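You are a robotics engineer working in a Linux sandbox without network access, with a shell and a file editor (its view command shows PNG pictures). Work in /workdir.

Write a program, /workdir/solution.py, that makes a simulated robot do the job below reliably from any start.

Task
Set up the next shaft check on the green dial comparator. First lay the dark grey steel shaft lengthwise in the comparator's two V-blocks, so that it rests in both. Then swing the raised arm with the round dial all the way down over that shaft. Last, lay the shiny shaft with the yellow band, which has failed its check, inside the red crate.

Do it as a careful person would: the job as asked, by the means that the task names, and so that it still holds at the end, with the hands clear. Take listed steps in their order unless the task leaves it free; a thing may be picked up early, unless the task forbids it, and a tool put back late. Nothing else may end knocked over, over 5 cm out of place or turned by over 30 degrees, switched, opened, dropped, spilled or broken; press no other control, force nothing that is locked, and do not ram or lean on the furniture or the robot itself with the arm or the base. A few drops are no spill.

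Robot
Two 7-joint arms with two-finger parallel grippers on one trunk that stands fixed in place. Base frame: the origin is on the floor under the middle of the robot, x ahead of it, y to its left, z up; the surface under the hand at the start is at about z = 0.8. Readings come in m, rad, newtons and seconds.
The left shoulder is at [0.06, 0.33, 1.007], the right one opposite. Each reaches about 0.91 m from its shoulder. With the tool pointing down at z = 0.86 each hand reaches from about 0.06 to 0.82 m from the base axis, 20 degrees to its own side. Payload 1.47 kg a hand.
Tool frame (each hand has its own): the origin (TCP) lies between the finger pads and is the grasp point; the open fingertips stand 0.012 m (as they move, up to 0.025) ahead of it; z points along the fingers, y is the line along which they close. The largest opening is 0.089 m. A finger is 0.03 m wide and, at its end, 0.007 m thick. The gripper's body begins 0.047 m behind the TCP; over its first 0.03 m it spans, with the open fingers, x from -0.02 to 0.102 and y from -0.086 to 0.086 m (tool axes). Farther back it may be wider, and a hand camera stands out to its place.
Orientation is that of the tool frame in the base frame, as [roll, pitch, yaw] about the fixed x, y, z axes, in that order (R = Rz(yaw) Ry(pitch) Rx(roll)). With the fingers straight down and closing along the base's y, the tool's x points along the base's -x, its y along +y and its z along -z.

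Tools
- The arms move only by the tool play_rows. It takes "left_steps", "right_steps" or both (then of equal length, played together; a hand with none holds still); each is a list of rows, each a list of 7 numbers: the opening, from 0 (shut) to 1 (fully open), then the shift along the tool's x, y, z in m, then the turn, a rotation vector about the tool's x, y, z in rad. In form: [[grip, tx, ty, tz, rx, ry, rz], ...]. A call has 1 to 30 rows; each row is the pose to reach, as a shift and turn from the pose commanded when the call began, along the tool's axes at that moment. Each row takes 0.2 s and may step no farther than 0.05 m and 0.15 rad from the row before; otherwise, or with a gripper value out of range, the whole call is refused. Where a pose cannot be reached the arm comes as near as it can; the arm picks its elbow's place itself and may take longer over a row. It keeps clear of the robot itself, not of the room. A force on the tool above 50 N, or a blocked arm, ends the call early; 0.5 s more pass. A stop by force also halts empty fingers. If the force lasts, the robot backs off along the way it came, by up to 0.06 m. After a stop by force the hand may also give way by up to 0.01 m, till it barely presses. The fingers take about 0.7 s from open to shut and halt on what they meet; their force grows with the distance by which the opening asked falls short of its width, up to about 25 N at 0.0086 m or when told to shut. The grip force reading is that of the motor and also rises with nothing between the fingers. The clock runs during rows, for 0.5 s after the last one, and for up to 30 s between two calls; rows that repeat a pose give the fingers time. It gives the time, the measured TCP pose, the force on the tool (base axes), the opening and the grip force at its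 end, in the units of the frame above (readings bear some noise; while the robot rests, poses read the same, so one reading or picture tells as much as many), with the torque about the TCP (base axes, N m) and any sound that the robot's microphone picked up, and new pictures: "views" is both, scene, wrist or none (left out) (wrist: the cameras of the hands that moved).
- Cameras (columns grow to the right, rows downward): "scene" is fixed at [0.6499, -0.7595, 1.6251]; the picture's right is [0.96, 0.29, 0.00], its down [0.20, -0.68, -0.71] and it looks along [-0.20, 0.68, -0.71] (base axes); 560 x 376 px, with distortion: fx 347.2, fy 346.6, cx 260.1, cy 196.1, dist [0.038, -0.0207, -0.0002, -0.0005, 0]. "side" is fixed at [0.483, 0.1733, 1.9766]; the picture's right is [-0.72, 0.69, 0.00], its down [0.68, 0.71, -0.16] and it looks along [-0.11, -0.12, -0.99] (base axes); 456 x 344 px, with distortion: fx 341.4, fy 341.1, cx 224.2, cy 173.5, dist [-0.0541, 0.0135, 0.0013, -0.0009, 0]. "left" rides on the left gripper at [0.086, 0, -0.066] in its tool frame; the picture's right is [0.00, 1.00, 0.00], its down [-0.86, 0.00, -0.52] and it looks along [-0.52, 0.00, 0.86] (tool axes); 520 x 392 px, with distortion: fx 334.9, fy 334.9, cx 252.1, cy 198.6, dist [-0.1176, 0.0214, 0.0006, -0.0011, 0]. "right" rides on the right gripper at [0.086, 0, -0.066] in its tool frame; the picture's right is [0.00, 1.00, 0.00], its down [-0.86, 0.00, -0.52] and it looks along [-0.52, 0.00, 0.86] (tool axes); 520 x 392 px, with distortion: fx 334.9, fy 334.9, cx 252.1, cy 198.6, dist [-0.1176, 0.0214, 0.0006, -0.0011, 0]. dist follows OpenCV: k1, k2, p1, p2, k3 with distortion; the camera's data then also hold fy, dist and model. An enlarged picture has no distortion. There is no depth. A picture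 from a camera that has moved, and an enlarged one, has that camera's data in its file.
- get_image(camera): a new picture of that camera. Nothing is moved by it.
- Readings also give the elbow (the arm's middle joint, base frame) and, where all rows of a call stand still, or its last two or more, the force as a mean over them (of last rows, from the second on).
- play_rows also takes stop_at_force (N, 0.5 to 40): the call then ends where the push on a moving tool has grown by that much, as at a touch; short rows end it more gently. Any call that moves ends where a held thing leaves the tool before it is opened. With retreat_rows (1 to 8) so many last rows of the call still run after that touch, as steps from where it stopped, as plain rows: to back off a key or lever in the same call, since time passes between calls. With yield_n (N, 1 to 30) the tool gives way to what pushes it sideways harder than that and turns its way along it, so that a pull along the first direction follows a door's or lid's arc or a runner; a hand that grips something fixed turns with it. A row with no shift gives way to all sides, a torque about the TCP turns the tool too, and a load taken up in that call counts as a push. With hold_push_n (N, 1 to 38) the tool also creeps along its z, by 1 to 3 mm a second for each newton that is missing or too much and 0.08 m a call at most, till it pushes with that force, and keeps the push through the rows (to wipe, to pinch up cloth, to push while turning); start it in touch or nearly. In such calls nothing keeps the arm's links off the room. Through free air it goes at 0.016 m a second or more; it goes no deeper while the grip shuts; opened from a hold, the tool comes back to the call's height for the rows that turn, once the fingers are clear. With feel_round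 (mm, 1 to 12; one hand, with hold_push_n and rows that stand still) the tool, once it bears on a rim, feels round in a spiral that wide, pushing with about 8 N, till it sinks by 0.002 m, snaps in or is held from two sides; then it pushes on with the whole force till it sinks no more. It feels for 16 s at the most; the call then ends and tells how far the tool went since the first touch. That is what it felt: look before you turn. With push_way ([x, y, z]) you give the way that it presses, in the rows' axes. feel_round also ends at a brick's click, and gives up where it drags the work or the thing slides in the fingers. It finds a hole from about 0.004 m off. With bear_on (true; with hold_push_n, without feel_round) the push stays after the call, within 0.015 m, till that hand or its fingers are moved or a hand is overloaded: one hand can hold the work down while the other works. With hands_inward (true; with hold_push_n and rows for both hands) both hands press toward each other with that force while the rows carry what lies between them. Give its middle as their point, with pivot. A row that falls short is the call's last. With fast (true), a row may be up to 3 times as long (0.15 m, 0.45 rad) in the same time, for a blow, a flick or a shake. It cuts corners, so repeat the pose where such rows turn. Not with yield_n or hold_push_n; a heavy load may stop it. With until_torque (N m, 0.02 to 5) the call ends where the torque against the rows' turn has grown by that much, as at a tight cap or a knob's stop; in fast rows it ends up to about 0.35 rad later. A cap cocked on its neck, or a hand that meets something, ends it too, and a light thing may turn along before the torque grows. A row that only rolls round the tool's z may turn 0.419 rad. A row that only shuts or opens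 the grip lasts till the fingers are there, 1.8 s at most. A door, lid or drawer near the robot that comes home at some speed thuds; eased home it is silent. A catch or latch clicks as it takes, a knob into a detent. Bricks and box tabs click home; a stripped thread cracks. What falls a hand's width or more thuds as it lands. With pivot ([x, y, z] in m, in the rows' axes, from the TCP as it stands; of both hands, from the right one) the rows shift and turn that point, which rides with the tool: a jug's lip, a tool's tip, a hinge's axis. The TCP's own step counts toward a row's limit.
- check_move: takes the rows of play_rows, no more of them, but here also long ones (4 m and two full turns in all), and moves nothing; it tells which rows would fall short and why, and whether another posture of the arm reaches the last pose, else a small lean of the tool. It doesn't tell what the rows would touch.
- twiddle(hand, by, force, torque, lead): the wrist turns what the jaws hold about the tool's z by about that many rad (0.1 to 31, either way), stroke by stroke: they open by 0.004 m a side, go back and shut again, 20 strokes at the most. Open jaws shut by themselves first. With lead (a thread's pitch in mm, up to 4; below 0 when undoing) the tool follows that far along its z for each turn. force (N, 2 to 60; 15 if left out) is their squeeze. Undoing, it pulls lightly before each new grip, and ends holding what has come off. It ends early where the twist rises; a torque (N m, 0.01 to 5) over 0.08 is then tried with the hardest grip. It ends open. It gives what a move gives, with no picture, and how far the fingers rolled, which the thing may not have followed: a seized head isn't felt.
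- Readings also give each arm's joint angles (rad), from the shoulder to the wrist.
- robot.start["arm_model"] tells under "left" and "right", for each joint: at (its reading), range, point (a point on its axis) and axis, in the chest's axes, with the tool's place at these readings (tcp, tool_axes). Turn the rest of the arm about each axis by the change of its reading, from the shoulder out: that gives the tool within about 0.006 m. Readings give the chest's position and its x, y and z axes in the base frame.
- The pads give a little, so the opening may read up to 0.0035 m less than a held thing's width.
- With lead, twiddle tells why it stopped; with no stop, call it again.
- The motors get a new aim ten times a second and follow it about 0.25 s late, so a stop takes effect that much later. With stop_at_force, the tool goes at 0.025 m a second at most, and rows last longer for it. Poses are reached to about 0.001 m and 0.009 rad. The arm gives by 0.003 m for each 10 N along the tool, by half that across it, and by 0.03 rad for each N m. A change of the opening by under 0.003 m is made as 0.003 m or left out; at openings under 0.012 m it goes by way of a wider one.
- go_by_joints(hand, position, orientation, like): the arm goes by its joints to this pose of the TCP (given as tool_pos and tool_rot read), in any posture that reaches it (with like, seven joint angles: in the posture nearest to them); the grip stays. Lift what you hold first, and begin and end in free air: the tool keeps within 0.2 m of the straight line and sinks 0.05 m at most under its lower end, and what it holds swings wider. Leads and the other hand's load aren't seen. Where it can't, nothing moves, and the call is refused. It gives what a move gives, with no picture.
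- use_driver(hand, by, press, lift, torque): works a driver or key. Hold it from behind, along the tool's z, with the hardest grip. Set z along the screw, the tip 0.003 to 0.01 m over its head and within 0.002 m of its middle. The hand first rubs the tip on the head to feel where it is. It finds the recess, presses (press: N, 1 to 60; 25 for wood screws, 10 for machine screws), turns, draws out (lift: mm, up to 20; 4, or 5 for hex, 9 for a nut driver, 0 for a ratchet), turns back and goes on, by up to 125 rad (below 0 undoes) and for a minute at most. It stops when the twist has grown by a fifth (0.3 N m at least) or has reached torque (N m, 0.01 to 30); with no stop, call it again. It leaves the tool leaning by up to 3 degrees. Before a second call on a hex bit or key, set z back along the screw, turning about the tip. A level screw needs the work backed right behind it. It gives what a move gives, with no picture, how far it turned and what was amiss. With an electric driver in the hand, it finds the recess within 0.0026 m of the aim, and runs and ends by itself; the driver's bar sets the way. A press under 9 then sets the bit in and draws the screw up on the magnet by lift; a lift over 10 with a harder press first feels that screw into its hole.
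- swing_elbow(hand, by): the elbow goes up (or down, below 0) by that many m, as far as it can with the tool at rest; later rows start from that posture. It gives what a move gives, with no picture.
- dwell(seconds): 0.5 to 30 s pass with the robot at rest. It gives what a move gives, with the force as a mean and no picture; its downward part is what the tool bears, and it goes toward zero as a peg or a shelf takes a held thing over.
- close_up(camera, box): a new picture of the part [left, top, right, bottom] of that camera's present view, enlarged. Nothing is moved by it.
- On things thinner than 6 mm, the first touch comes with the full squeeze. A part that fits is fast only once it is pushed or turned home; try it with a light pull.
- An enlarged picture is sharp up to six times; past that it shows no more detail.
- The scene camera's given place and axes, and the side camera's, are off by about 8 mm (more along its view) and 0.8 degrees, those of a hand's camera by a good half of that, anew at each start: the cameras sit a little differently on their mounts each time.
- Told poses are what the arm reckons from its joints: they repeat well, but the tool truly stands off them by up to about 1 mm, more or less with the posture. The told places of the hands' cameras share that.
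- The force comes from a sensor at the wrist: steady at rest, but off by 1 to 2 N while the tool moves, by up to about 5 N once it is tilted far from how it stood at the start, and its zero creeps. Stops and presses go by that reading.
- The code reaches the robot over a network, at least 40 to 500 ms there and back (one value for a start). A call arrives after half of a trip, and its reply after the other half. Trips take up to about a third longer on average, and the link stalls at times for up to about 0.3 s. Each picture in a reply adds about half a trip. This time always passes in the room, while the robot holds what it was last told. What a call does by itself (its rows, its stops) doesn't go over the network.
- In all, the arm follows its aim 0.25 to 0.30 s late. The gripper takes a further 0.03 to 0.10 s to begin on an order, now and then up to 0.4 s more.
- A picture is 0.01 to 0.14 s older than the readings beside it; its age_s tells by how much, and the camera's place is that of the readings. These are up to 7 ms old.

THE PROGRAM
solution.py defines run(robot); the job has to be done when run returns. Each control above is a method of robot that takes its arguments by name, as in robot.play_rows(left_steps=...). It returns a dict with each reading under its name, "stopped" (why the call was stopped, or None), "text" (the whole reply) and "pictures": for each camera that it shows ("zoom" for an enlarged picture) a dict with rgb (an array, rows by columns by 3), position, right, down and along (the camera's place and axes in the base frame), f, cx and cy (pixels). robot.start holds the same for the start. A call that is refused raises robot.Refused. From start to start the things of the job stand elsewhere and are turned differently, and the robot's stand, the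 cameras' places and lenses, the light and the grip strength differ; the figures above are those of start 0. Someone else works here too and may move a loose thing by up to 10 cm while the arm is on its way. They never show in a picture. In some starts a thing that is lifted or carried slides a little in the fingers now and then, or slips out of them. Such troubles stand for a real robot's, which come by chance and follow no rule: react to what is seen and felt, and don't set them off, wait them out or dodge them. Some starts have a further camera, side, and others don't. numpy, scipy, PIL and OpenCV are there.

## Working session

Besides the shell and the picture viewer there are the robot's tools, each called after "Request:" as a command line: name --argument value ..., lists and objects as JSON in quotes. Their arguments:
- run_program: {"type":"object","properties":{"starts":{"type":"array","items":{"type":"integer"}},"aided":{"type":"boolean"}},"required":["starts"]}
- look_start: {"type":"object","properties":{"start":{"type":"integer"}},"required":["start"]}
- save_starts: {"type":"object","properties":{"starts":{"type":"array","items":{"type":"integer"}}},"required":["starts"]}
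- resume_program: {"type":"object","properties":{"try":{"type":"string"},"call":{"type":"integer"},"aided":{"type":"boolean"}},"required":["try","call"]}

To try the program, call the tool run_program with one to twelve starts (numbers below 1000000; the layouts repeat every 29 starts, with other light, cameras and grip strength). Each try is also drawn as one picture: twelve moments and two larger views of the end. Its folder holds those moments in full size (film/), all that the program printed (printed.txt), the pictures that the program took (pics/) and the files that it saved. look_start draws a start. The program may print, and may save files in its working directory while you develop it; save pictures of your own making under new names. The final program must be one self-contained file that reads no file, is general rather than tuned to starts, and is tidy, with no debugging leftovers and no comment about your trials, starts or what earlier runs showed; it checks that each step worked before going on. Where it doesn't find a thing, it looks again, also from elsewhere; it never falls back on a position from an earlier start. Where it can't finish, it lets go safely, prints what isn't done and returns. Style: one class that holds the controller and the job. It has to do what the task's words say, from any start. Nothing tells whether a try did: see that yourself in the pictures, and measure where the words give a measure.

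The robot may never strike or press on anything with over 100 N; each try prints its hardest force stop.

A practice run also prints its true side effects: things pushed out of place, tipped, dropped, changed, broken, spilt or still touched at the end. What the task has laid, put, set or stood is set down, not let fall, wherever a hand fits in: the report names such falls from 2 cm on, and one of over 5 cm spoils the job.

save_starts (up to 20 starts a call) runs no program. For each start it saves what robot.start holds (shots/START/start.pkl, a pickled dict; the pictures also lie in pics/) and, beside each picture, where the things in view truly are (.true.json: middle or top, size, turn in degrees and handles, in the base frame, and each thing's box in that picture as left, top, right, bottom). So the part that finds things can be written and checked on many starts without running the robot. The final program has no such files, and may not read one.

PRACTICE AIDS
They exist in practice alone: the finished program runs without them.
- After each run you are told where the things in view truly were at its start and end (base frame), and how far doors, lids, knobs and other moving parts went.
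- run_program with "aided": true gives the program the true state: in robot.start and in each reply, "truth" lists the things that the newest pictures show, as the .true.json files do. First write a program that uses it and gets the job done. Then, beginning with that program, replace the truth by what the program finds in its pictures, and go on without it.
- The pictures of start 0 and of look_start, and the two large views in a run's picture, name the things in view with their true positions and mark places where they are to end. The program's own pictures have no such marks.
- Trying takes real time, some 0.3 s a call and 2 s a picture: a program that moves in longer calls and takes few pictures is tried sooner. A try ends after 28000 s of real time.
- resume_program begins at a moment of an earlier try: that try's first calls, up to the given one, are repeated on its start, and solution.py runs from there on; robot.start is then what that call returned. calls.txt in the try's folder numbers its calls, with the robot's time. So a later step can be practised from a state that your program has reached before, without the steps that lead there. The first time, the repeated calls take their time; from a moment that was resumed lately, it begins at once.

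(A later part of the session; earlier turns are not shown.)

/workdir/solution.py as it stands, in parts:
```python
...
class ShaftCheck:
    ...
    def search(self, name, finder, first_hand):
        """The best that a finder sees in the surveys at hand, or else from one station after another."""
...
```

Request:
run_program --starts '[153990,922694,498079,70853,1720,277541,894605,710079,607884,42473,519149,929940]'

```text
start 153990: the program ran to its end; ended at 251 s after 99 calls; force stops 0; side effects: none; picture: runs/019_start153990/film.png
truly, at the start (base frame, m): dark steel shaft middle [0.384, 0.0, 0.805], turned -150.0 degrees; V-blocks of the comparator top [0.625, -0.18, 0.852], turned -90.0 degrees; dial arm middle [0.716, -0.184, 0.976], turned to 75.0 degrees (shut 0.0, open 100.0); yellow-marked steel shaft middle [0.346, -0.392, 0.805], turned 109.0 degrees; red reject crate top [0.389, 0.395, 0.814], turned -174.0 degrees; dial plunger middle [0.663, -0.18, 0.975], slid to -0.0 (shut 0.0, open 0.008)
truly, at the end (base frame, m): dark steel shaft middle [0.625, -0.179, 0.857], turned 90.0 degrees; V-blocks of the comparator top [0.625, -0.18, 0.852], turned -90.0 degrees; dial arm middle [0.638, -0.184, 0.925], turned to -0.0 degrees (shut 0.0, open 100.0); yellow-marked steel shaft middle [0.391, 0.395, 0.819], turned -19.0 degrees; red reject crate top [0.389, 0.395, 0.814], turned -174.0 degrees; reject crate middle [0.389, 0.395, 0.837], turned -174.0 degrees
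truly, parts that move: dial arm turns from 0 (shut) to 100 (open) degrees: 75 at the start, -0 to 75.6 on the way, -0 at the end; dial plunger slides from 0 (shut) to 8 (open) mm: -0 at the start, -0 to 2.5 on the way, 2.5 at the end; sliding jaw of the caliper slides from 0 (shut) to 130 (open) mm: 20 at the start, 20 to 20 on the way, 20 at the end; lid of the gauge case turns from 0 (shut) to 105 (open) degrees: -0 at the start, -0 to -0 on the way, -0 at the end; dial needle turns from 0 (shut) to 576 (open) degrees: -0.1 at the start, -0.1 to 180.4 on the way, 180.4 at the end
All three steps are done.

start 922694: the program ran to its end; ended at 204 s after 77 calls; force stops 0; side effects: none; picture: runs/019_start922694/film.png
truly, at the start (base frame, m): dark steel shaft middle [0.492, -0.108, 0.805], turned -79.0 degrees; V-blocks of the comparator top [0.625, -0.08, 0.852], turned -90.0 degrees; dial arm middle [0.716, -0.084, 0.976], turned to 75.0 degrees (shut 0.0, open 100.0); yellow-marked steel shaft middle [0.394, -0.09, 0.805], turned 102.0 degrees; red reject crate top [0.355, 0.25, 0.814], turned -100.0 degrees; dial plunger middle [0.663, -0.08, 0.975], slid to -0.0 (shut 0.0, open 0.008); reject crate middle [0.355, 0.25, 0.837], turned -100.0 degrees; 8 mm GO ring gauge middle [0.585, 0.115, 0.805], turned -103.0 degrees; 10 mm GO ring gauge middle [0.585, 0.195, 0.805], turned -78.0 degrees
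truly, at the end (base frame, m): dark steel shaft middle [0.625, -0.079, 0.857], turned 90.0 degrees; V-blocks of the comparator top [0.625, -0.08, 0.852], turned -90.0 degrees; dial arm middle [0.638, -0.084, 0.925], turned to -0.0 degrees (shut 0.0, open 100.0); yellow-marked steel shaft middle [0.355, 0.245, 0.819], turned 105.0 degrees; red reject crate top [0.355, 0.25, 0.814], turned -100.0 degrees
truly, parts that move: dial arm turns from 0 (shut) to 100 (open) degrees: 75 at the start, -0 to 75.1 on the way, -0 at the end; dial plunger slides from 0 (shut) to 8 (open) mm: -0 at the start, -0 to 2.5 on the way, 2.5 at the end; sliding jaw of the caliper slides from 0 (shut) to 130 (open) mm: 20 at the start, 20 to 20 on the way, 20 at the end; lid of the gauge case turns from 0 (shut) to 105 (open) degrees: -0 at the start, -0 to -0 on the way, -0 at the end; dial needle turns from 0 (shut) to 576 (open) degrees: -0.1 at the start, -0.1 to 180.4 on the way, 180.4 at the end
All three steps are done.

start 498079: the program ran to its end; ended at 189 s after 75 calls; force stops 0; side effects: none; picture: runs/019_start498079/film.png
truly, at the start (base frame, m): dark steel shaft middle [0.374, -0.301, 0.805], turned 95.0 degrees; V-blocks of the comparator top [0.575, -0.18, 0.852], turned -90.0 degrees; dial arm middle [0.666, -0.184, 0.976], turned to 75.0 degrees (shut 0.0, open 100.0); yellow-marked steel shaft middle [0.457, -0.186, 0.805], turned 68.0 degrees; red reject crate top [0.343, 0.27, 0.814], turned 72.0 degrees; 8 mm GO ring gauge middle [0.535, 0.015, 0.805], turned -103.0 degrees; 10 mm GO ring gauge middle [0.535, 0.095, 0.805], turned -78.0 degrees; reject crate middle [0.343, 0.27, 0.837], turned 72.0 degrees; lid of the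 gauge case middle [0.679, 0.05, 0.824], turned to -0.0 degrees (shut 0.0, open 105.0); wooden gauge case middle [0.68, 0.05, 0.81], turned -90.0 degrees; steel shaft middle [0.651, 0.244, 0.805], turned -180.0 degrees; steel shaft middle [0.659, 0.254, 0.805], turned -180.0 degrees; steel shaft middle [0.647, 0.275, 0.805], turned 180.0 degrees; red-marked steel shaft middle [0.662, 0.265, 0.805], turned -180.0 degrees
truly, at the end (base frame, m): dark steel shaft middle [0.575, -0.182, 0.857], turned 90.0 degrees; V-blocks of the comparator top [0.575, -0.18, 0.852], turned -90.0 degrees; dial arm middle [0.588, -0.184, 0.925], turned to -0.0 degrees (shut 0.0, open 100.0); yellow-marked steel shaft middle [0.343, 0.268, 0.819], turned 96.0 degrees; red reject crate top [0.343, 0.27, 0.814], turned 72.0 degrees
truly, parts that move: dial arm turns from 0 (shut) to 100 (open) degrees: 75 at the start, -0 to 75.8 on the way, -0 at the end; lid of the gauge case turns from 0 (shut) to 105 (open) degrees: -0 at the start, -0 to -0 on the way, -0 at the end; dial plunger slides from 0 (shut) to 8 (open) mm: -0 at the start, -0 to 2.5 on the way, 2.5 at the end; dial needle turns from 0 (shut) to 576 (open) degrees: -0.1 at the start, -0.1 to 180.4 on the way, 180.4 at the end; sliding jaw of the caliper slides from 0 (shut) to 130 (open) mm: 20 at the start, 20 to 20 on the way, 20 at the end; right bench drawer slides from 0 (shut) to 340 (open) mm: 0 at the start, 0 to 0 on the way, 0 at the end; left bench drawer slides from 0 (shut) to 340 (open) mm: 0 at the start, 0 to 0 on the way, 0 at the end
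All three steps are done.

start 70853: the program ran to its end; ended at 181 s after 75 calls; force stops 0; side effects: none; picture: runs/019_start70853/film.png
truly, at the start (base frame, m): dark steel shaft middle [0.459, -0.303, 0.805], turned -80.0 degrees; V-blocks of the comparator top [0.575, -0.13, 0.852], turned -90.0 degrees; dial arm middle [0.666, -0.134, 0.976], turned to 75.0 degrees (shut 0.0, open 100.0); yellow-marked steel shaft middle [0.235, -0.139, 0.805], turned 83.0 degrees; red reject crate top [0.371, 0.337, 0.814], turned 106.0 degrees; dial plunger middle [0.613, -0.13, 0.975], slid to -0.0 (shut 0.0, open 0.008); 8 mm GO ring gauge middle [0.535, 0.065, 0.805], turned -103.0 degrees; 10 mm GO ring gauge middle [0.535, 0.145, 0.805], turned -78.0 degrees
truly, at the end (base frame, m): dark steel shaft middle [0.575, -0.131, 0.857], turned -90.0 degrees; V-blocks of the comparator top [0.575, -0.13, 0.852], turned -90.0 degrees; dial arm middle [0.588, -0.134, 0.925], turned to -0.0 degrees (shut 0.0, open 100.0); yellow-marked steel shaft middle [0.373, 0.336, 0.819], turned -99.0 degrees; red reject crate top [0.371, 0.337, 0.814], turned 106.0 degrees; reject crate middle [0.371, 0.337, 0.837], turned 106.0 degrees
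truly, parts that move: dial arm turns from 0 (shut) to 100 (open) degrees: 75 at the start, -0 to 75.5 on the way, -0 at the end; dial plunger slides from 0 (shut) to 8 (open) mm: -0 at the start, -0 to 2.5 on the way, 2.5 at the end; dial needle turns from 0 (shut) to 576 (open) degrees: -0.1 at the start, -0.1 to 180.4 on the way, 180.4 at the end; sliding jaw of the caliper slides from 0 (shut) to 130 (open) mm: 20 at the start, 20 to 20 on the way, 20 at the end; lid of the gauge case turns from 0 (shut) to 105 (open) degrees: -0 at the start, -0 to -0 on the way, -0 at the end; right bench drawer slides from 0 (shut) to 340 (open) mm: 0 at the start, 0 to 0 on the way, 0 at the end; left bench drawer slides from 0 (shut) to 340 (open) mm: 0 at the start, 0 to 0 on the way, 0 at the end
All three steps are done.

start 1720: the program ran to its end; ended at 164 s after 69 calls; force stops 0; side effects: none; picture: runs/019_start1720/film.png
truly, at the start (base frame, m): dark steel shaft middle [0.325, -0.262, 0.805], turned 96.0 degrees; V-blocks of the comparator top [0.625, -0.13, 0.852], turned -90.0 degrees; dial arm middle [0.716, -0.134, 0.976], turned to 75.0 degrees (shut 0.0, open 100.0); yellow-marked steel shaft middle [0.394, -0.302, 0.805], turned 95.0 degrees; red reject crate top [0.452, 0.196, 0.814], turned -90.0 degrees; reject crate middle [0.452, 0.196, 0.837], turned -90.0 degrees; dial plunger middle [0.663, -0.13, 0.975], slid to -0.0 (shut 0.0, open 0.008); 8 mm GO ring gauge middle [0.585, 0.065, 0.805], turned -103.0 degrees; 10 mm GO ring gauge middle [0.585, 0.145, 0.805], turned -78.0 degrees
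truly, at the end (base frame, m): dark steel shaft middle [0.625, -0.13, 0.857], turned -90.0 degrees; V-blocks of the comparator top [0.625, -0.13, 0.852], turned -90.0 degrees; dial arm middle [0.638, -0.134, 0.925], turned to -0.0 degrees (shut 0.0, open 100.0); yellow-marked steel shaft middle [0.451, 0.195, 0.819], turned -66.0 degrees; red reject crate top [0.452, 0.196, 0.814], turned -90.0 degrees
truly, parts that move: dial arm turns from 0 (shut) to 100 (open) degrees: 75 at the start, 0 to 75 on the way, -0 at the end; dial plunger slides from 0 (shut) to 8 (open) mm: -0 at the start, -0 to 2.5 on the way, 2.5 at the end; sliding jaw of the caliper slides from 0 (shut) to 130 (open) mm: 20 at the start, 20 to 20 on the way, 20 at the end; lid of the gauge case turns from 0 (shut) to 105 (open) degrees: -0 at the start, -0 to -0 on the way, -0 at the end
All three steps are done.

start 277541: the program ran to its end; ended at 195 s after 74 calls; force stops 0; side effects: none; picture: runs/019_start277541/film.png
truly, at the start (base frame, m): dark steel shaft middle [0.361, -0.093, 0.805], turned 158.0 degrees; V-blocks of the comparator top [0.625, -0.18, 0.852], turned -90.0 degrees; dial arm middle [0.716, -0.184, 0.976], turned to 75.0 degrees (shut 0.0, open 100.0); yellow-marked steel shaft middle [0.338, -0.289, 0.805], turned -58.0 degrees; red reject crate top [0.394, 0.111, 0.814], turned 173.0 degrees; reject crate middle [0.394, 0.111, 0.837], turned 173.0 degrees; 8 mm GO ring gauge middle [0.585, 0.015, 0.805], turned -103.0 degrees; 10 mm GO ring gauge middle [0.585, 0.095, 0.805], turned -78.0 degrees; dial plunger middle [0.663, -0.18, 0.975], slid to -0.0 (shut 0.0, open 0.008); lid of the gauge case middle [0.729, 0.05, 0.824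], turned to -0.0 degrees (shut 0.0, open 105.0); wooden gauge case middle [0.73, 0.05, 0.81], turned -90.0 degrees
truly, at the end (base frame, m): dark steel shaft middle [0.625, -0.182, 0.857], turned 90.0 degrees; V-blocks of the comparator top [0.625, -0.18, 0.852], turned -90.0 degrees; dial arm middle [0.638, -0.184, 0.925], turned to -0.0 degrees (shut 0.0, open 100.0); yellow-marked steel shaft middle [0.396, 0.113, 0.819], turned -162.0 degrees; red reject crate top [0.394, 0.111, 0.814], turned 174.0 degrees
truly, parts that move: dial arm turns from 0 (shut) to 100 (open) degrees: 75 at the start, -0 to 75 on the way, -0 at the end; dial plunger slides from 0 (shut) to 8 (open) mm: -0 at the start, -0 to 2.5 on the way, 2.5 at the end; lid of the gauge case turns from 0 (shut) to 105 (open) degrees: -0 at the start, -0 to -0 on the way, -0 at the end; sliding jaw of the caliper slides from 0 (shut) to 130 (open) mm: 20 at the start, 20 to 20 on the way, 20 at the end; dial needle turns from 0 (shut) to 576 (open) degrees: -0.1 at the start, -0.1 to 180.4 on the way, 180.4 at the end
All three steps are done.

start 894605: the program ran to its end; ended at 175 s after 69 calls; force stops 0; side effects: none; picture: runs/019_start894605/film.png
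truly, at the start (base frame, m): dark steel shaft middle [0.432, -0.41, 0.805], turned -37.0 degrees; V-blocks of the comparator top [0.625, -0.18, 0.852], turned -90.0 degrees; dial arm middle [0.716, -0.184, 0.976], turned to 75.0 degrees (shut 0.0, open 100.0); yellow-marked steel shaft middle [0.475, -0.142, 0.805], turned 53.0 degrees; red reject crate top [0.402, 0.192, 0.814], turned 112.0 degrees; reject crate middle [0.402, 0.192, 0.837], turned 112.0 degrees; dial plunger middle [0.663, -0.18, 0.975], slid to -0.0 (shut 0.0, open 0.008); 10 mm GO ring gauge middle [0.585, 0.095, 0.805], turned -78.0 degrees; 8 mm GO ring gauge middle [0.585, 0.015, 0.805], turned -103.0 degrees
truly, at the end (base frame, m): dark steel shaft middle [0.625, -0.18, 0.857], turned -90.0 degrees; V-blocks of the comparator top [0.625, -0.18, 0.852], turned -90.0 degrees; dial arm middle [0.638, -0.184, 0.925], turned to -0.0 degrees (shut 0.0, open 100.0); yellow-marked steel shaft middle [0.405, 0.189, 0.819], turned -44.0 degrees; red reject crate top [0.402, 0.192, 0.814], turned 112.0 degrees
truly, parts that move: dial arm turns from 0 (shut) to 100 (open) degrees: 75 at the start, -0 to 75.9 on the way, -0 at the end; dial plunger slides from 0 (shut) to 8 (open) mm: -0 at the start, -0 to 2.5 on the way, 2.5 at the end; sliding jaw of the caliper slides from 0 (shut) to 130 (open) mm: 20 at the start, 20 to 20 on the way, 20 at the end; lid of the gauge case turns from 0 (shut) to 105 (open) degrees: -0 at the start, -0 to -0 on the way, -0 at the end; dial needle turns from 0 (shut) to 576 (open) degrees: -0.1 at the start, -0.1 to 180.4 on the way, 180.4 at the end
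All three steps are done.

start 710079: the program ran to its end; ended at 255 s after 99 calls; force stops 0; side effects: none; picture: runs/019_start710079/film.png
truly, at the start (base frame, m): dark steel shaft middle [0.438, 0.011, 0.805], turned -69.0 degrees; V-blocks of the comparator top [0.625, -0.13, 0.852], turned -90.0 degrees; dial arm middle [0.716, -0.134, 0.976], turned to 75.0 degrees (shut 0.0, open 100.0); yellow-marked steel shaft middle [0.371, -0.336, 0.805], turned 177.0 degrees; red reject crate top [0.379, 0.267, 0.814], turned 180.0 degrees; reject crate middle [0.379, 0.267, 0.837], turned 180.0 degrees; dial plunger middle [0.663, -0.13, 0.975], slid to -0.0 (shut 0.0, open 0.008); 8 mm GO ring gauge middle [0.585, 0.065, 0.805], turned -103.0 degrees; 10 mm GO ring gauge middle [0.585, 0.145, 0.805], turned -78.0 degrees; lid of the gauge case middle [0.729, 0.1, 0.824], turned to -0.0 degrees (shut 0.0, open 105.0)
truly, at the end (base frame, m): dark steel shaft middle [0.625, -0.13, 0.857], turned 90.0 degrees; V-blocks of the comparator top [0.625, -0.13, 0.852], turned -90.0 degrees; dial arm middle [0.638, -0.134, 0.925], turned to -0.0 degrees (shut 0.0, open 100.0); yellow-marked steel shaft middle [0.383, 0.267, 0.819], turned -25.0 degrees; red reject crate top [0.379, 0.267, 0.814], turned 180.0 degrees
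truly, parts that move: dial arm turns from 0 (shut) to 100 (open) degrees: 75 at the start, -0 to 76.1 on the way, -0 at the end; dial plunger slides from 0 (shut) to 8 (open) mm: -0 at the start, -0 to 2.5 on the way, 2.5 at the end; lid of the gauge case turns from 0 (shut) to 105 (open) degrees: -0 at the start, -0 to -0 on the way, -0 at the end; sliding jaw of the caliper slides from 0 (shut) to 130 (open) mm: 20 at the start, 20 to 20 on the way, 20 at the end; dial needle turns from 0 (shut) to 576 (open) degrees: -0.1 at the start, -0.1 to 180.4 on the way, 180.4 at the end
All three steps are done.

start 607884: the program ran to its end; ended at 189 s after 75 calls; force stops 0; side effects: none; picture: runs/019_start607884/film.png
truly, at the start (base frame, m): dark steel shaft middle [0.404, -0.078, 0.805], turned 84.0 degrees; V-blocks of the comparator top [0.575, -0.13, 0.852], turned -90.0 degrees; dial arm middle [0.666, -0.134, 0.976], turned to 75.0 degrees (shut 0.0, open 100.0); yellow-marked steel shaft middle [0.297, -0.196, 0.805], turned -64.0 degrees; red reject crate top [0.319, 0.383, 0.814], turned -106.0 degrees; dial plunger middle [0.613, -0.13, 0.975], slid to -0.0 (shut 0.0, open 0.008); 8 mm GO ring gauge middle [0.535, 0.065, 0.805], turned -103.0 degrees; 10 mm GO ring gauge middle [0.535, 0.145, 0.805], turned -78.0 degrees; reject crate middle [0.319, 0.383, 0.837], turned -106.0 degrees; lid of the gauge case middle [0.679, 0.1, 0.824], turned to -0.0 degrees (shut 0.0, open 105.0)
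truly, at the end (base frame, m): dark steel shaft middle [0.575, -0.13, 0.857], turned -90.0 degrees; V-blocks of the comparator top [0.575, -0.13, 0.852], turned -90.0 degrees; dial arm middle [0.588, -0.134, 0.925], turned to -0.0 degrees (shut 0.0, open 100.0); yellow-marked steel shaft middle [0.318, 0.38, 0.819], turned -81.0 degrees; red reject crate top [0.319, 0.383, 0.814], turned -106.0 degrees; reject crate middle [0.319, 0.383, 0.837], turned -106.0 degrees
truly, parts that move: dial arm turns from 0 (shut) to 100 (open) degrees: 75 at the start, -0 to 75 on the way, -0 at the end; dial plunger slides from 0 (shut) to 8 (open) mm: -0 at the start, -0 to 2.5 on the way, 2.5 at the end; lid of the gauge case turns from 0 (shut) to 105 (open) degrees: -0 at the start, -0 to -0 on the way, -0 at the end; dial needle turns from 0 (shut) to 576 (open) degrees: -0.1 at the start, -0.1 to 180.4 on the way, 180.4 at the end; sliding jaw of the caliper slides from 0 (shut) to 130 (open) mm: 20 at the start, 20 to 20 on the way, 20 at the end
All three steps are done.

start 42473: the program ran to its end; ended at 175 s after 75 calls; force stops 0; side effects: none; picture: runs/019_start42473/film.png
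truly, at the start (base frame, m): dark steel shaft middle [0.507, -0.294, 0.805], turned 77.0 degrees; V-blocks of the comparator top [0.625, -0.18, 0.852], turned -90.0 degrees; dial arm middle [0.716, -0.184, 0.976], turned to 75.0 degrees (shut 0.0, open 100.0); yellow-marked steel shaft middle [0.386, -0.125, 0.805], turned 77.0 degrees; red reject crate top [0.388, 0.198, 0.814], turned 86.0 degrees; reject crate middle [0.388, 0.198, 0.837], turned 86.0 degrees; dial plunger middle [0.663, -0.18, 0.975], slid to -0.0 (shut 0.0, open 0.008); 8 mm GO ring gauge middle [0.585, 0.015, 0.805], turned -103.0 degrees; 10 mm GO ring gauge middle [0.585, 0.095, 0.805], turned -78.0 degrees
truly, at the end (base frame, m): dark steel shaft middle [0.625, -0.182, 0.857], turned 90.0 degrees; V-blocks of the comparator top [0.625, -0.18, 0.852], turned -90.0 degrees; dial arm middle [0.638, -0.184, 0.925], turned to -0.0 degrees (shut 0.0, open 100.0); yellow-marked steel shaft middle [0.388, 0.194, 0.819], turned 111.0 degrees; red reject crate top [0.388, 0.198, 0.814], turned 86.0 degrees
truly, parts that move: dial arm turns from 0 (shut) to 100 (open) degrees: 75 at the start, -0 to 75 on the way, -0 at the end; dial plunger slides from 0 (shut) to 8 (open) mm: -0 at the start, -0 to 2.5 on the way, 2.5 at the end; sliding jaw of the caliper slides from 0 (shut) to 130 (open) mm: 20 at the start, 20 to 20 on the way, 20 at the end; lid of the gauge case turns from 0 (shut) to 105 (open) degrees: -0 at the start, -0 to -0 on the way, -0 at the end; dial needle turns from 0 (shut) to 576 (open) degrees: -0.1 at the start, -0.1 to -0.1 on the way, -0.1 at the end
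All three steps are done.

start 519149: the program ran to its end; ended at 195 s after 74 calls; force stops 0; side effects: none; picture: runs/019_start519149/film.png
truly, at the start (base frame, m): dark steel shaft middle [0.438, -0.264, 0.805], turned -8.0 degrees; V-blocks of the comparator top [0.625, -0.13, 0.852], turned -90.0 degrees; dial arm middle [0.716, -0.134, 0.976], turned to 75.0 degrees (shut 0.0, open 100.0); yellow-marked steel shaft middle [0.385, -0.349, 0.805], turned 12.0 degrees; red reject crate top [0.358, 0.206, 0.814], turned -98.0 degrees; reject crate middle [0.358, 0.206, 0.837], turned -98.0 degrees; dial plunger middle [0.663, -0.13, 0.975], slid to -0.0 (shut 0.0, open 0.008); 8 mm GO ring gauge middle [0.585, 0.065, 0.805], turned -103.0 degrees; 10 mm GO ring gauge middle [0.585, 0.145, 0.805], turned -78.0 degrees; dial needle middle [0.715, -0.13, 1.001], turned to -0.1 degrees (shut 0.0, open 576.0)
truly, at the end (base frame, m): dark steel shaft middle [0.625, -0.132, 0.857], turned -90.0 degrees; V-blocks of the comparator top [0.625, -0.13, 0.852], turned -90.0 degrees; dial arm middle [0.638, -0.134, 0.925], turned to -0.0 degrees (shut 0.0, open 100.0); yellow-marked steel shaft middle [0.357, 0.202, 0.819], turned -73.0 degrees; red reject crate top [0.358, 0.206, 0.814], turned -98.0 degrees
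truly, parts that move: dial arm turns from 0 (shut) to 100 (open) degrees: 75 at the start, -0 to 75 on the way, -0 at the end; dial plunger slides from 0 (shut) to 8 (open) mm: -0 at the start, -0 to 2.5 on the way, 2.5 at the end; dial needle turns from 0 (shut) to 576 (open) degrees: -0.1 at the start, -0.1 to -0.1 on the way, -0.1 at the end; sliding jaw of the caliper slides from 0 (shut) to 130 (open) mm: 20 at the start, 20 to 20 on the way, 20 at the end; lid of the gauge case turns from 0 (shut) to 105 (open) degrees: -0 at the start, -0 to -0 on the way, -0 at the end; right bench drawer slides from 0 (shut) to 340 (open) mm: 0 at the start, 0 to 0 on the way, 0 at the end; left bench drawer slides from 0 (shut) to 340 (open) mm: 0 at the start, 0 to 0 on the way, 0 at the end
All three steps are done.

start 929940: the program ran to its end; ended at 256 s after 99 calls; force stops 0; side effects: none; picture: runs/019_start929940/film.png
truly, at the start (base frame, m): dark steel shaft middle [0.292, -0.206, 0.805], turned -91.0 degrees; V-blocks of the comparator top [0.625, -0.13, 0.852], turned -90.0 degrees; dial arm middle [0.716, -0.134, 0.976], turned to 75.0 degrees (shut 0.0, open 100.0); yellow-marked steel shaft middle [0.546, -0.269, 0.805], turned -12.0 degrees; red reject crate top [0.412, 0.367, 0.814], turned 108.0 degrees; dial plunger middle [0.663, -0.13, 0.975], slid to -0.0 (shut 0.0, open 0.008); 8 mm GO ring gauge middle [0.585, 0.065, 0.805], turned -103.0 degrees; 10 mm GO ring gauge middle [0.585, 0.145, 0.805], turned -78.0 degrees; reject crate middle [0.412, 0.367, 0.837], turned 108.0 degrees
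truly, at the end (base frame, m): dark steel shaft middle [0.625, -0.13, 0.857], turned 90.0 degrees; V-blocks of the comparator top [0.625, -0.13, 0.852], turned -90.0 degrees; dial arm middle [0.638, -0.134, 0.925], turned to -0.0 degrees (shut 0.0, open 100.0); yellow-marked steel shaft middle [0.412, 0.364, 0.819], turned 83.0 degrees; red reject crate top [0.412, 0.367, 0.814], turned 108.0 degrees; reject crate middle [0.412, 0.367, 0.837], turned 108.0 degrees
truly, parts that move: dial arm turns from 0 (shut) to 100 (open) degrees: 75 at the start, -0 to 75.6 on the way, -0 at the end; dial plunger slides from 0 (shut) to 8 (open) mm: -0 at the start, -0 to 2.5 on the way, 2.5 at the end; sliding jaw of the caliper slides from 0 (shut) to 130 (open) mm: 20 at the start, 20 to 20 on the way, 20 at the end; lid of the gauge case turns from 0 (shut) to 105 (open) degrees: -0 at the start, -0 to -0 on the way, -0 at the end; dial needle turns from 0 (shut) to 576 (open) degrees: -0.1 at the start, -0.1 to 180.4 on the way, 180.4 at the end; right bench drawer slides from 0 (shut) to 340 (open) mm: 0 at the start, 0 to 0 on the way, 0 at the end; left bench drawer slides from 0 (shut) to 340 (open) mm: 0 at the start, 0 to 0 on the way, 0 at the end
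All three steps are done.
```

```bash
cd /workdir && wc -l solution.py && python3 -c "import ast;ast.parse(open('solution.py').read());print('ok')" && grep -n "open(\|truth\|imwrite\|savez\|pickle" solution.py; ls runs | tail -15; ls runs/019_start929940
```

```text
1064 solution.py
ok
017_start7
018_start18
018_start25
019_start153990
019_start1720
019_start277541
019_start42473
019_start498079
019_start519149
019_start607884
019_start70853
019_start710079
019_start894605
019_start922694
019_start929940
calls.txt
film
film.png
pics
printed.txt
solution.py
```

```bash
cd /workdir && sed -n 1,400p solution.py
```

```text
"""Sets up a shaft check: dark shaft into the V-blocks, dial arm down, failed shaft into the red crate.

Everything is found with the hand cameras, whose mounts are first calibrated on the fingers' outline.
Lengths are in metres and angles in radians. A tool pose is [x, y, z, heading, lean, pitch]: the
fingers point down, the camera faces the heading, then the tool leans about its x and pitches about its y.
"""
import contextlib
import itertools

import cv2
import numpy as np
from scipy import ndimage, optimize
from scipy.spatial.transform import Rotation

# Robot.
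HANDS = ("left", "right")
OTHER = {"left": "right", "right": "left"}
SIDE = {"left": 1, "right": -1}
SHOULDER = {hand: np.array([0.06, 0.33 * SIDE[hand], 1.007]) for hand in HANDS}
ARM_LENGTH = 0.625  # shoulder to wrist, short of a stretched elbow
WRIST_OFFSET = (0.07, 0.247)  # wrist to TCP: outward, downward
REACH = 0.66  # level, from the shoulder, with the fingers down
SHARED_REACH = 0.39  # ahead of the robot, the middle of what both hands reach
FINGERS_DOWN = np.diag([-1.0, 1.0, -1.0])
OPEN = 0.089
FINGERTIP = 0.025  # ahead of the TCP, when nearly shut
CAMERA_PLACE = np.array([0.086, 0, -0.066])
CAMERA_AXES = np.array([[0, 1, 0], [-0.856, 0, -0.517], [-0.517, 0, 0.856]]).T
FINGER_OUTLINE = np.array([[14, 53.3, -16.6], [14, 53.3, -4.6], [14, 52.1, -4], [14, 52.1, 11.4], [14, 45.8, 11.4],
                           [12.3, 44.5, 10.8], [-15.6, 44.6, 11], [-15.6, 44.7, -4.6]]) / 1000

# Bench and shafts.
BENCH = 0.8
SHAFT_LENGTH = 0.25
SHAFT_RADIUS = 0.005

# Comparator: origin on the bench midway between the V-blocks, x toward the hinge, y along the shaft.
PLATE = (-0.045, 0.115, 0.11, 0.024)  # front, back, half width, height
BOLTS = [(x, y, 0.029) for x in (-0.029, 0.099) for y in (-0.093, 0.093)]
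BOLT_RADIUS = 0.0063
BLOCK_SPAN = (0.051, 0.075)
BLOCK_PROFILE = ([-0.023, -0.017, 0, 0.017, 0.023], [0.067, 0.067, 0.05, 0.067, 0.067])
SEAT_HEIGHT = 0.057
HINGE = np.array([0.085, 0, 0.1])
HANDLE_ARM = 0.067
HANDLE_RADIUS = 0.008
HANDLE_SPAN = (-0.076, -0.04)

# Crate: origin on the bench under its middle, x along its length.
CRATE_RIM = (0.15, 0.095, 0.074)
CRATE_FLOOR = 0.014
CRATE_CORNER = 0.02
CRATE_FOOT_INSET = 0.008
CRATE_DIAGONAL = np.radians(25)

# Motion.
TRAVEL_HEIGHT = BENCH + 0.26  # of the empty hand, above the raised dial
HOVER_HEIGHT = BENCH + 0.18
CARRY_HEIGHT = BENCH + 0.13  # of the hand with a shaft, above the crates
SURVEY_HEIGHT = BENCH + 0.49  # of the camera
SURVEY_PITCH = 0.54  # makes the camera look straight down
STATIONS = ((0.44, 0.22), (0.36, 0.08), (0.4, 0.42))  # of the camera: ahead, to the hand's own side
PARKING = (0.25, 0.6, 1.15)
PARKING_JOINTS = [-1.0, -0.45, 0.0, 1.95, 0.0, 1.65, 0.6]
VIEWPOINTS = ((-0.04, -0.085, 0.26), (-0.08, -0.06, 0.26), (-0.02, -0.12, 0.27))  # of the TCP, by the comparator
TURNING_ROOM = 0.18  # in front of the V-blocks, for a held shaft to swing clear of the dial
SHAFT_OPENING = 0.026
SHAFT_AHEAD = FINGERTIP - SHAFT_RADIUS  # of a held shaft from the TCP
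SEAT_LEAN = np.radians(35)  # keeps the hand clear of the raised dial
ROWS = 22  # to a call, so that its whole turn stays below half a circle
ATTEMPTS = 8

# Colours, as [log(red / green), log(blue / green)].
BENCH_COLOUR = np.array([-0.42, -0.22], np.float32)
PLATE_COLOUR = np.array([-0.15, -0.06], np.float32)
COLOUR_WEIGHTS = np.array([1, 0.7, 0.25], np.float32)  # of those two and of log brightness


# ---------------------------------------------------------------- geometry

def turn(vector):
    return Rotation.from_rotvec(vector).as_matrix()


def unit(vector):
    return vector / np.linalg.norm(vector, axis=-1, keepdims=True)


def heading_vector(angle):
    return np.array([np.cos(angle), np.sin(angle), 0])


def placed(frame, points):
    """Base coordinates of points given in an upright frame [x, y, z, yaw]."""
    return np.asarray(points) @ turn([0, 0, frame[3]]).T + frame[:3]


def within(frame, points):
    """Coordinates in an upright frame [x, y, z, yaw] of points given in the base frame."""
    return (np.asarray(points) - frame[:3]) @ turn([0, 0, frame[3]])


def direction(start, end):
    return np.arctan2(end[1] - start[1], end[0] - start[0])


def level_distance(a, b):
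    return np.hypot(a[0] - b[0], a[1] - b[1])


def handle_place(angle, y):
    return HINGE + [-HANDLE_ARM * np.cos(angle), y, HANDLE_ARM * np.sin(angle)]


def shaft_ends(centre, heading):
    return centre + np.outer([-0.5, 0.5], SHAFT_LENGTH * heading_vector(heading))


def attitude(angles):
    """Tool axes for [heading, lean, pitch]."""
    return FINGERS_DOWN @ Rotation.from_euler("ZXY", np.multiply(angles, [-1, 1, 1])).as_matrix()


def upright(place, z, heading):
    return np.array([place[0], place[1], z, heading, 0, 0])


def raised(pose, by):
    return pose + np.array([0, 0, by, 0, 0, 0])


def backed(pose, z):
    """A pose drawn back to height z, in the plane between the fingers."""
    fingers = attitude([pose[3], pose[4], 0])[:, 2]
    return np.r_[pose[:3] + fingers * (z - pose[2]) / fingers[2], pose[3:]]


def nearer_hand(place):
    return min(HANDS, key=lambda hand: level_distance(place, SHOULDER[hand]))


def drawn_in(hand, pose):
    """An upright pose, drawn toward the shoulder as far as the arm's reach demands."""
    shoulder = SHOULDER[hand]
    reach = WRIST_OFFSET[0] + np.sqrt(ARM_LENGTH ** 2 - (pose[2] + WRIST_OFFSET[1] - shoulder[2]) ** 2)
    return np.r_[shoulder[:2] + (pose[:2] - shoulder[:2]) * min(1, reach / level_distance(pose, shoulder)), pose[2:]]


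def winding(hand, place, heading):
    """How far the wrist is wound from the middle of its range, with this heading at this place."""
    return SIDE[hand] * (heading - direction(SHOULDER[hand], place)) - np.pi


def unwound(hand, place, heading):
    """The equivalent of a heading that lies within the wrist's range."""
    return heading - SIDE[hand] * 2 * np.pi * np.round(winding(hand, place, heading) / (2 * np.pi))


def both_ways(hand, place, heading):
    return [unwound(hand, place, heading + half) for half in (0, np.pi)]


# ---------------------------------------------------------------- pictures

def make_view(picture, mount, opening=OPEN):
    """A hand camera's picture: camera corrected by mount (shift, turn), colours balanced, fingers masked out."""
    light = np.log(picture["rgb"].astype(np.float32) + 10)
    red, green, blue = np.moveaxis(light, -1, 0)
    chroma = np.dstack([red - green, blue - green])
    bench = np.linalg.norm(chroma - BENCH_COLOUR, axis=2) < 0.17
    if bench.mean() > 0.05:
        chroma -= np.clip(np.median(chroma[bench], axis=0) - BENCH_COLOUR, -0.07, 0.07)
    view = {"place": picture["position"], "axes": np.column_stack([picture[k] for k in ("right", "down", "along")]),
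            "focal": np.array([picture["f"], picture.get("fy", picture["f"])]),
            "centre": np.array([picture["cx"], picture["cy"]]), "dist": np.array(picture.get("dist", np.zeros(5))),
            "colour": np.dstack([chroma, light.max(axis=2)]), "clear": np.ones(red.shape, np.float32)}
    tip = 0.013 if opening > OPEN - 0.003 else 0.026
    finger = np.array([(x, opening / 2 + y, z) for x in (-0.015, 0.017)
                       for y, z in ((-0.001, tip), (0.009, tip), (-0.001, -0.04), (0.016, -0.04))])
    link = np.array([(x, opening / 2 + y, tip - z) for x in (-0.015, 0.019)
                     for y, z in ((0, 0.034), (0.022, 0.034), (0, 0.07), (0.055, 0.07))])
    for part in (finger, link, finger * [1, -1, 1], link * [1, -1, 1]):
        corners = project(tool_view(view, mount), part)
        cv2.fillConvexPoly(view["clear"], cv2.convexHull(corners.astype(np.int32)), 0)
    return mounted(view, mount)


def mounted(view, mount):
    return dict(view, place=view["place"] + view["axes"] @ mount[:3], axes=view["axes"] @ turn(mount[3:]))


def tool_view(view, mount):
    """A hand camera's view, placed in its own tool frame."""
    return mounted(dict(view, place=CAMERA_PLACE, axes=CAMERA_AXES), mount)


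def project(view, points):
    local = (np.asarray(points) - view["place"]) @ view["axes"]
    depth = np.maximum(local[..., 2], 1e-3)
    x, y = np.clip(local[..., 0] / depth, -3, 3), np.clip(local[..., 1] / depth, -3, 3)
    k1, k2, p1, p2, k3 = view["dist"]
    r2 = np.minimum(x * x + y * y, 1.8)
    gain = 1 + r2 * (k1 + r2 * (k2 + r2 * k3))
    bent = np.stack([x * gain + 2 * p1 * x * y + p2 * (r2 + 2 * x * x),
                     y * gain + p1 * (r2 + 2 * y * y) + 2 * p2 * x * y], axis=-1)
    return bent * view["focal"] + view["centre"]


def unproject(view, pixels, z):
    """Points at height z that the pixels show."""
    bent = (np.asarray(pixels, float) - view["centre"]) / view["focal"]
    straight = cv2.undistortPoints(bent[:, None], np.eye(3), view["dist"])[:, 0]
    rays = np.column_stack([straight, np.ones(len(straight))]) @ view["axes"].T
    return along_sight(view, view["place"] + rays, z)


def along_sight(view, points, z):
    """The points, slid along their lines of sight to height z."""
    rays = points - view["place"]
    return view["place"] + rays * ((z - view["place"][2]) / np.minimum(rays[:, 2], -1e-3))[:, None]


def sample(view, image, points):
    """Values of an image of this view at a (rows, columns, 3) array of points; zero outside it."""
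    return cv2.remap(image, project(view, points).astype(np.float32), None, cv2.INTER_LINEAR)


def level_grid(centre, cells, cell, z):
    steps = np.arange(-cells, cells + 1) * cell
    x, y = np.meshgrid(centre[0] + steps, centre[1] + steps, indexing="ij")
    return np.dstack([x, y, np.full_like(x, z)])


def blur(image, sigma):
    return cv2.GaussianBlur(image, (0, 0), sigma)


def ramp(value, low, high):
    return np.clip((value - low) / (high - low), 0, 1)


def likeness(colour, target, spread):
    return np.exp(-0.5 * ((colour[..., :2] - target) ** 2).sum(axis=-1) / spread ** 2)


def best_of(findings):
    """The finding of highest quality among pairs of quality and finding, or None."""
    return max(findings, key=lambda pair: pair[0], default=(0, None))[1]


def mount_from_fingers(views):
    """Shift and roll of a hand camera on its mount, from the outline of the fully open fingers."""
    slopes = np.mean([np.tanh(np.dstack(np.gradient(blur(view["colour"][..., 2], 1.2))[::-1]) / 0.15)
                      for view in views], axis=0)
    edge = np.concatenate([np.linspace(a, b, int(np.linalg.norm(b - a) / 0.0012) + 1, endpoint=False)
                           for a, b in zip(FINGER_OUTLINE, FINGER_OUTLINE[1:])])
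    edges = np.stack([edge, edge[::-1] * [1, -1, 1]])
    along = np.gradient(project(tool_view(views[0], np.zeros(6)), edges), axis=1).reshape(-1, 2)
    outward = unit(along)[:, ::-1] * [-1, 1]

    def contrast(shifts, roll):
        points = edges.reshape(1, -1, 3) - (shifts @ CAMERA_AXES.T)[:, None]
        found = sample(tool_view(views[0], np.array([0, 0, 0, 0, 0, roll])), slopes, points)
        return (found * outward).sum(axis=2).mean(axis=1)

    shifts = np.mgrid[-15:16, -15:16, -15:16].reshape(3, -1).T * 0.0008
    first = np.append(shifts[np.argmax(contrast(shifts, 0))], 0)
    simplex = first + np.vstack([np.zeros(4), np.diag([0.0005, 0.0005, 0.0005, 0.006])])
    fit = optimize.minimize(lambda mount: -contrast(mount[None, :3], mount[3])[0], first, method="Nelder-Mead",
                            options={"initial_simplex": simplex, "xatol": 2e-5})
    return np.insert(fit.x, 3, [0, 0])


def mount_from_turning(views, mount):
    """Adds the camera's tilt about the fingertips: the one that makes views from one spot agree on the bench."""
    sift, features = cv2.SIFT_create(contrastThreshold=0.02), []
    for view in views:
        grey = np.clip(np.exp(view["colour"][..., 2]) - 10, 0, 255).astype(np.uint8)
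        keys, descriptors = sift.detectAndCompute(grey, view["clear"].astype(np.uint8))
        if len(keys) > 1:
            features.append((view, np.array([key.pt for key in keys]) - 0.25, descriptors))
    pairs = []
    for (view_a, pixels_a, words_a), (view_b, pixels_b, words_b) in itertools.combinations(features, 2):
        good = np.array([(m.queryIdx, m.trainIdx) for m, n in cv2.BFMatcher().knnMatch(words_a, words_b, k=2)
                         if m.distance < 0.75 * n.distance])
        if len(good) >= 15:
            pairs.append((view_a, pixels_a[good[:, 0]], view_b, pixels_b[good[:, 1]]))
    if not pairs:
        return mount
    tips = (FINGER_OUTLINE.mean(axis=0) * [1, 0, 1] - CAMERA_PLACE) @ CAMERA_AXES - mount[:3]

    def tilted(tilt):
        return mount + np.r_[-np.cross([*tilt, 0], tips), tilt, 0]

    def mismatch(tilt):
        return np.concatenate([unproject(mounted(a, tilted(tilt)), in_a, BENCH + 0.02)
                               - unproject(mounted(b, tilted(tilt)), in_b, BENCH + 0.02)
                               for a, in_a, b, in_b in pairs])[:, :2].ravel()

    return tilted(optimize.least_squares(mismatch, [0, 0], bounds=(-0.03, 0.03), loss="cauchy", f_scale=0.003).x)


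# ---------------------------------------------------------------- comparator and crate

def match_model(view, evidence, model, centre, reach, cell, yaws):
    """Best frame [x, y, z, yaw] and its score for weighted model points [x, y, z, weight] on an evidence image."""
    span = int(round(reach / cell))
    border = int(np.hypot(model[:, 0], model[:, 1]).max() / cell) + 2
    layers = {z: sample(view, evidence * view["clear"], level_grid(centre, span + border, cell, centre[2] + z))
              for z in np.unique(model[:, 2])}
    size, best = 2 * span + 1, (None, -np.inf)
    for yaw in yaws:
        starts = np.round(model[:, :3] @ turn([0, 0, yaw]).T / cell).astype(int) + border
        total = sum(weight * layers[z][i:i + size, j:j + size]
                    for (i, j, _), (_, _, z, weight) in zip(starts, model.tolist()))
        if total.max() > best[1]:
            i, j = np.unravel_index(np.argmax(total), total.shape)
            best = np.array([centre[0] + (i - span) * cell, centre[1] + (j - span) * cell, centre[2], yaw]), total.max()
    return best[0], best[1] / np.abs(model[:, 3]).sum()


def edge_model(corners, gap, spacing, closed=True):
    """Points of weight +1 just inside and -1 just outside an anticlockwise outline."""
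    corners, model = np.array(corners, float), []
    for a, b in zip(corners, np.roll(corners, -1, axis=0) if closed else corners[1:]):
        inward = gap * unit(np.cross([0, 0, 1], b - a))
        count = max(1, round(np.linalg.norm(b - a) / spacing))
        for share in (np.arange(count) + 0.5) / count:
            model += [[*(a + (b - a) * share + inward * sign), sign] for sign in (1, -1)]
    return np.round(model, 5)


def plate_model(gap):
    front, back, half, top = PLATE
    return edge_model([(front, -half, top), (back, -half, top), (back, half, top), (front, half, top)], gap, 0.012)


def steel_model(gap):
    """Outlines of the comparator's bare steel: the bolt heads and the faces of the V-blocks."""
    profile = list(zip(*BLOCK_PROFILE))
    outlines = [[np.add(bolt, BOLT_RADIUS * heading_vector(angle)) for angle in np.arange(8) * np.pi / 4]
                for bolt in BOLTS]
    for y0, y1 in (BLOCK_SPAN, (-BLOCK_SPAN[1], -BLOCK_SPAN[0])):
        outlines.append([(x, y0, z) for x, z in profile] + [(x, y1, z) for x, z in profile[::-1]])
    return np.vstack([edge_model(outline, gap, 0.008) for outline in outlines])


def pixels_per_metre(view, point):
    return view["focal"][0] / np.linalg.norm(view["place"] - point[:3])


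def find_comparator(view):
    """Yields quality and rough frame of the comparator, if its grey-green plate shows on the green bench."""
    colour = blur(view["colour"], 1)
    evidence = likeness(colour, PLATE_COLOUR, 0.08) - likeness(colour, BENCH_COLOUR, 0.12)
    front, back, half, top = PLATE
    area = [(x, y, top, 1) for x in np.linspace(front + 0.02, back - 0.02, 8)
            for y in np.linspace(0.02 - half, half - 0.02, 11)]
    model = np.vstack([area, plate_model(0.007)])
    frame, quality = match_model(view, evidence, model, np.append(view["place"][:2], BENCH), 0.35, 0.004,
                                 np.radians(np.arange(-45, 46, 3)))
    if quality > 0.45:
        yield quality, frame


def refine_comparator(view, frame):
    """Exact frame of the comparator from its edges, or None if its bare steel isn't near the rough frame."""
    scale = pixels_per_metre(view, frame)
    steel = view["colour"][..., 0] + 0.25 * view["colour"][..., 2]
    evidence = np.tanh((blur(steel, 0.002 * scale) - blur(steel, 0.009 * scale)) / 0.08)
    frame, quality = match_model(view, evidence, steel_model(0.003), frame, 0.02, 0.0015,
                                 frame[3] + np.radians(np.arange(-5, 6)))
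    if quality < 0.15:
        return None
    colour, pairs = blur(view["colour"], 0.8), np.vstack([steel_model(0.0015), plate_model(0.0015)])[:, :3]
    for step in (0.0015, 0.0004):
        frames = frame + np.mgrid[-4:5, -4:5, 0:1, -40:50:10].reshape(4, -1).T * step
        seen = sample(view, colour, np.array([placed(option, pairs) for option in frames]))
        frame = frames[np.argmax(np.tanh(difference(seen[:, ::2], seen[:, 1::2]) / 0.3).mean(axis=1))]
    return frame


def find_handle(view, comparator):
    """Angle of the dial arm above its lowest position, from its black handle, and the match's quality."""
    angles = np.radians(np.arange(-6, 106, 0.5))
    ys = np.linspace(HANDLE_SPAN[0] + 0.002, HANDLE_SPAN[1] - 0.002, 16)
    axis = placed(comparator, [[handle_place(angle, y) for y in ys] for angle in angles])
    across = unit(np.cross(axis - view["place"], heading_vector(comparator[3] + np.pi / 2)))
    colour = blur(view["colour"], 0.8)

    def at(offset):
        return sample(view, colour, axis + offset * across)

    body = np.mean([at(offset) for offset in np.linspace(-0.75, 0.75, 5) * HANDLE_RADIUS], axis=0)
    black = ramp(np.median(colour[..., 2]) - body[..., 2], 0, 0.25) * likeness(body, 0, 0.18)
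    outline = np.mean([np.tanh(difference(at(side * (HANDLE_RADIUS + 0.002)), at(side * (HANDLE_RADIUS - 0.002))) / 0.2)
                       for side in (1, -1)], axis=0)
    score = (black * outline * sample(view, view["clear"], axis)).mean(axis=1)
    return angles[np.argmax(score)], score.max()
```

View /workdir/runs/019_start929940/film.png

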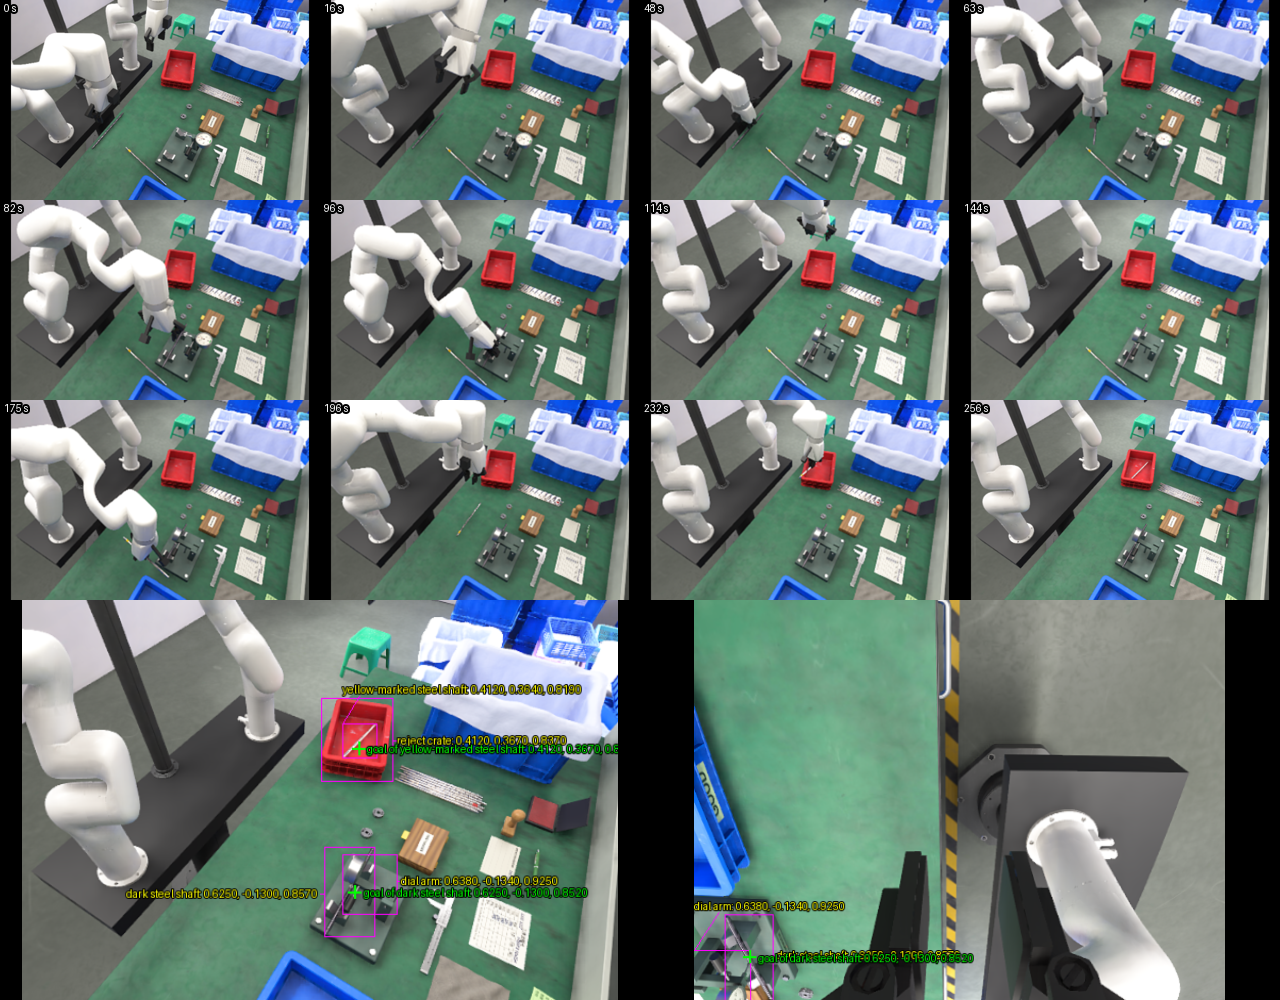

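```bash
cd /workdir && cmp solution.py runs/019_start929940/solution.py && echo same; python3 -c "
import random,os,re
random.seed(77)
used={int(re.search(r'start(\d+)',d).group(1)) for d in os.listdir('runs') if 'start' in d}
out=[29*random.randrange(1000,34000)+l for l in (2,3,5,7,8,10,12,16,18,19,21,22,23,24,25,27,28)]
print(out,[s for s in out if s in used])"
```

```text
same
[509300, 648385, 404004, 486047, 396032, 247670, 584565, 934106, 480983, 305476, 980453, 33633, 561057, 82906, 973874, 357191, 392456] []
```

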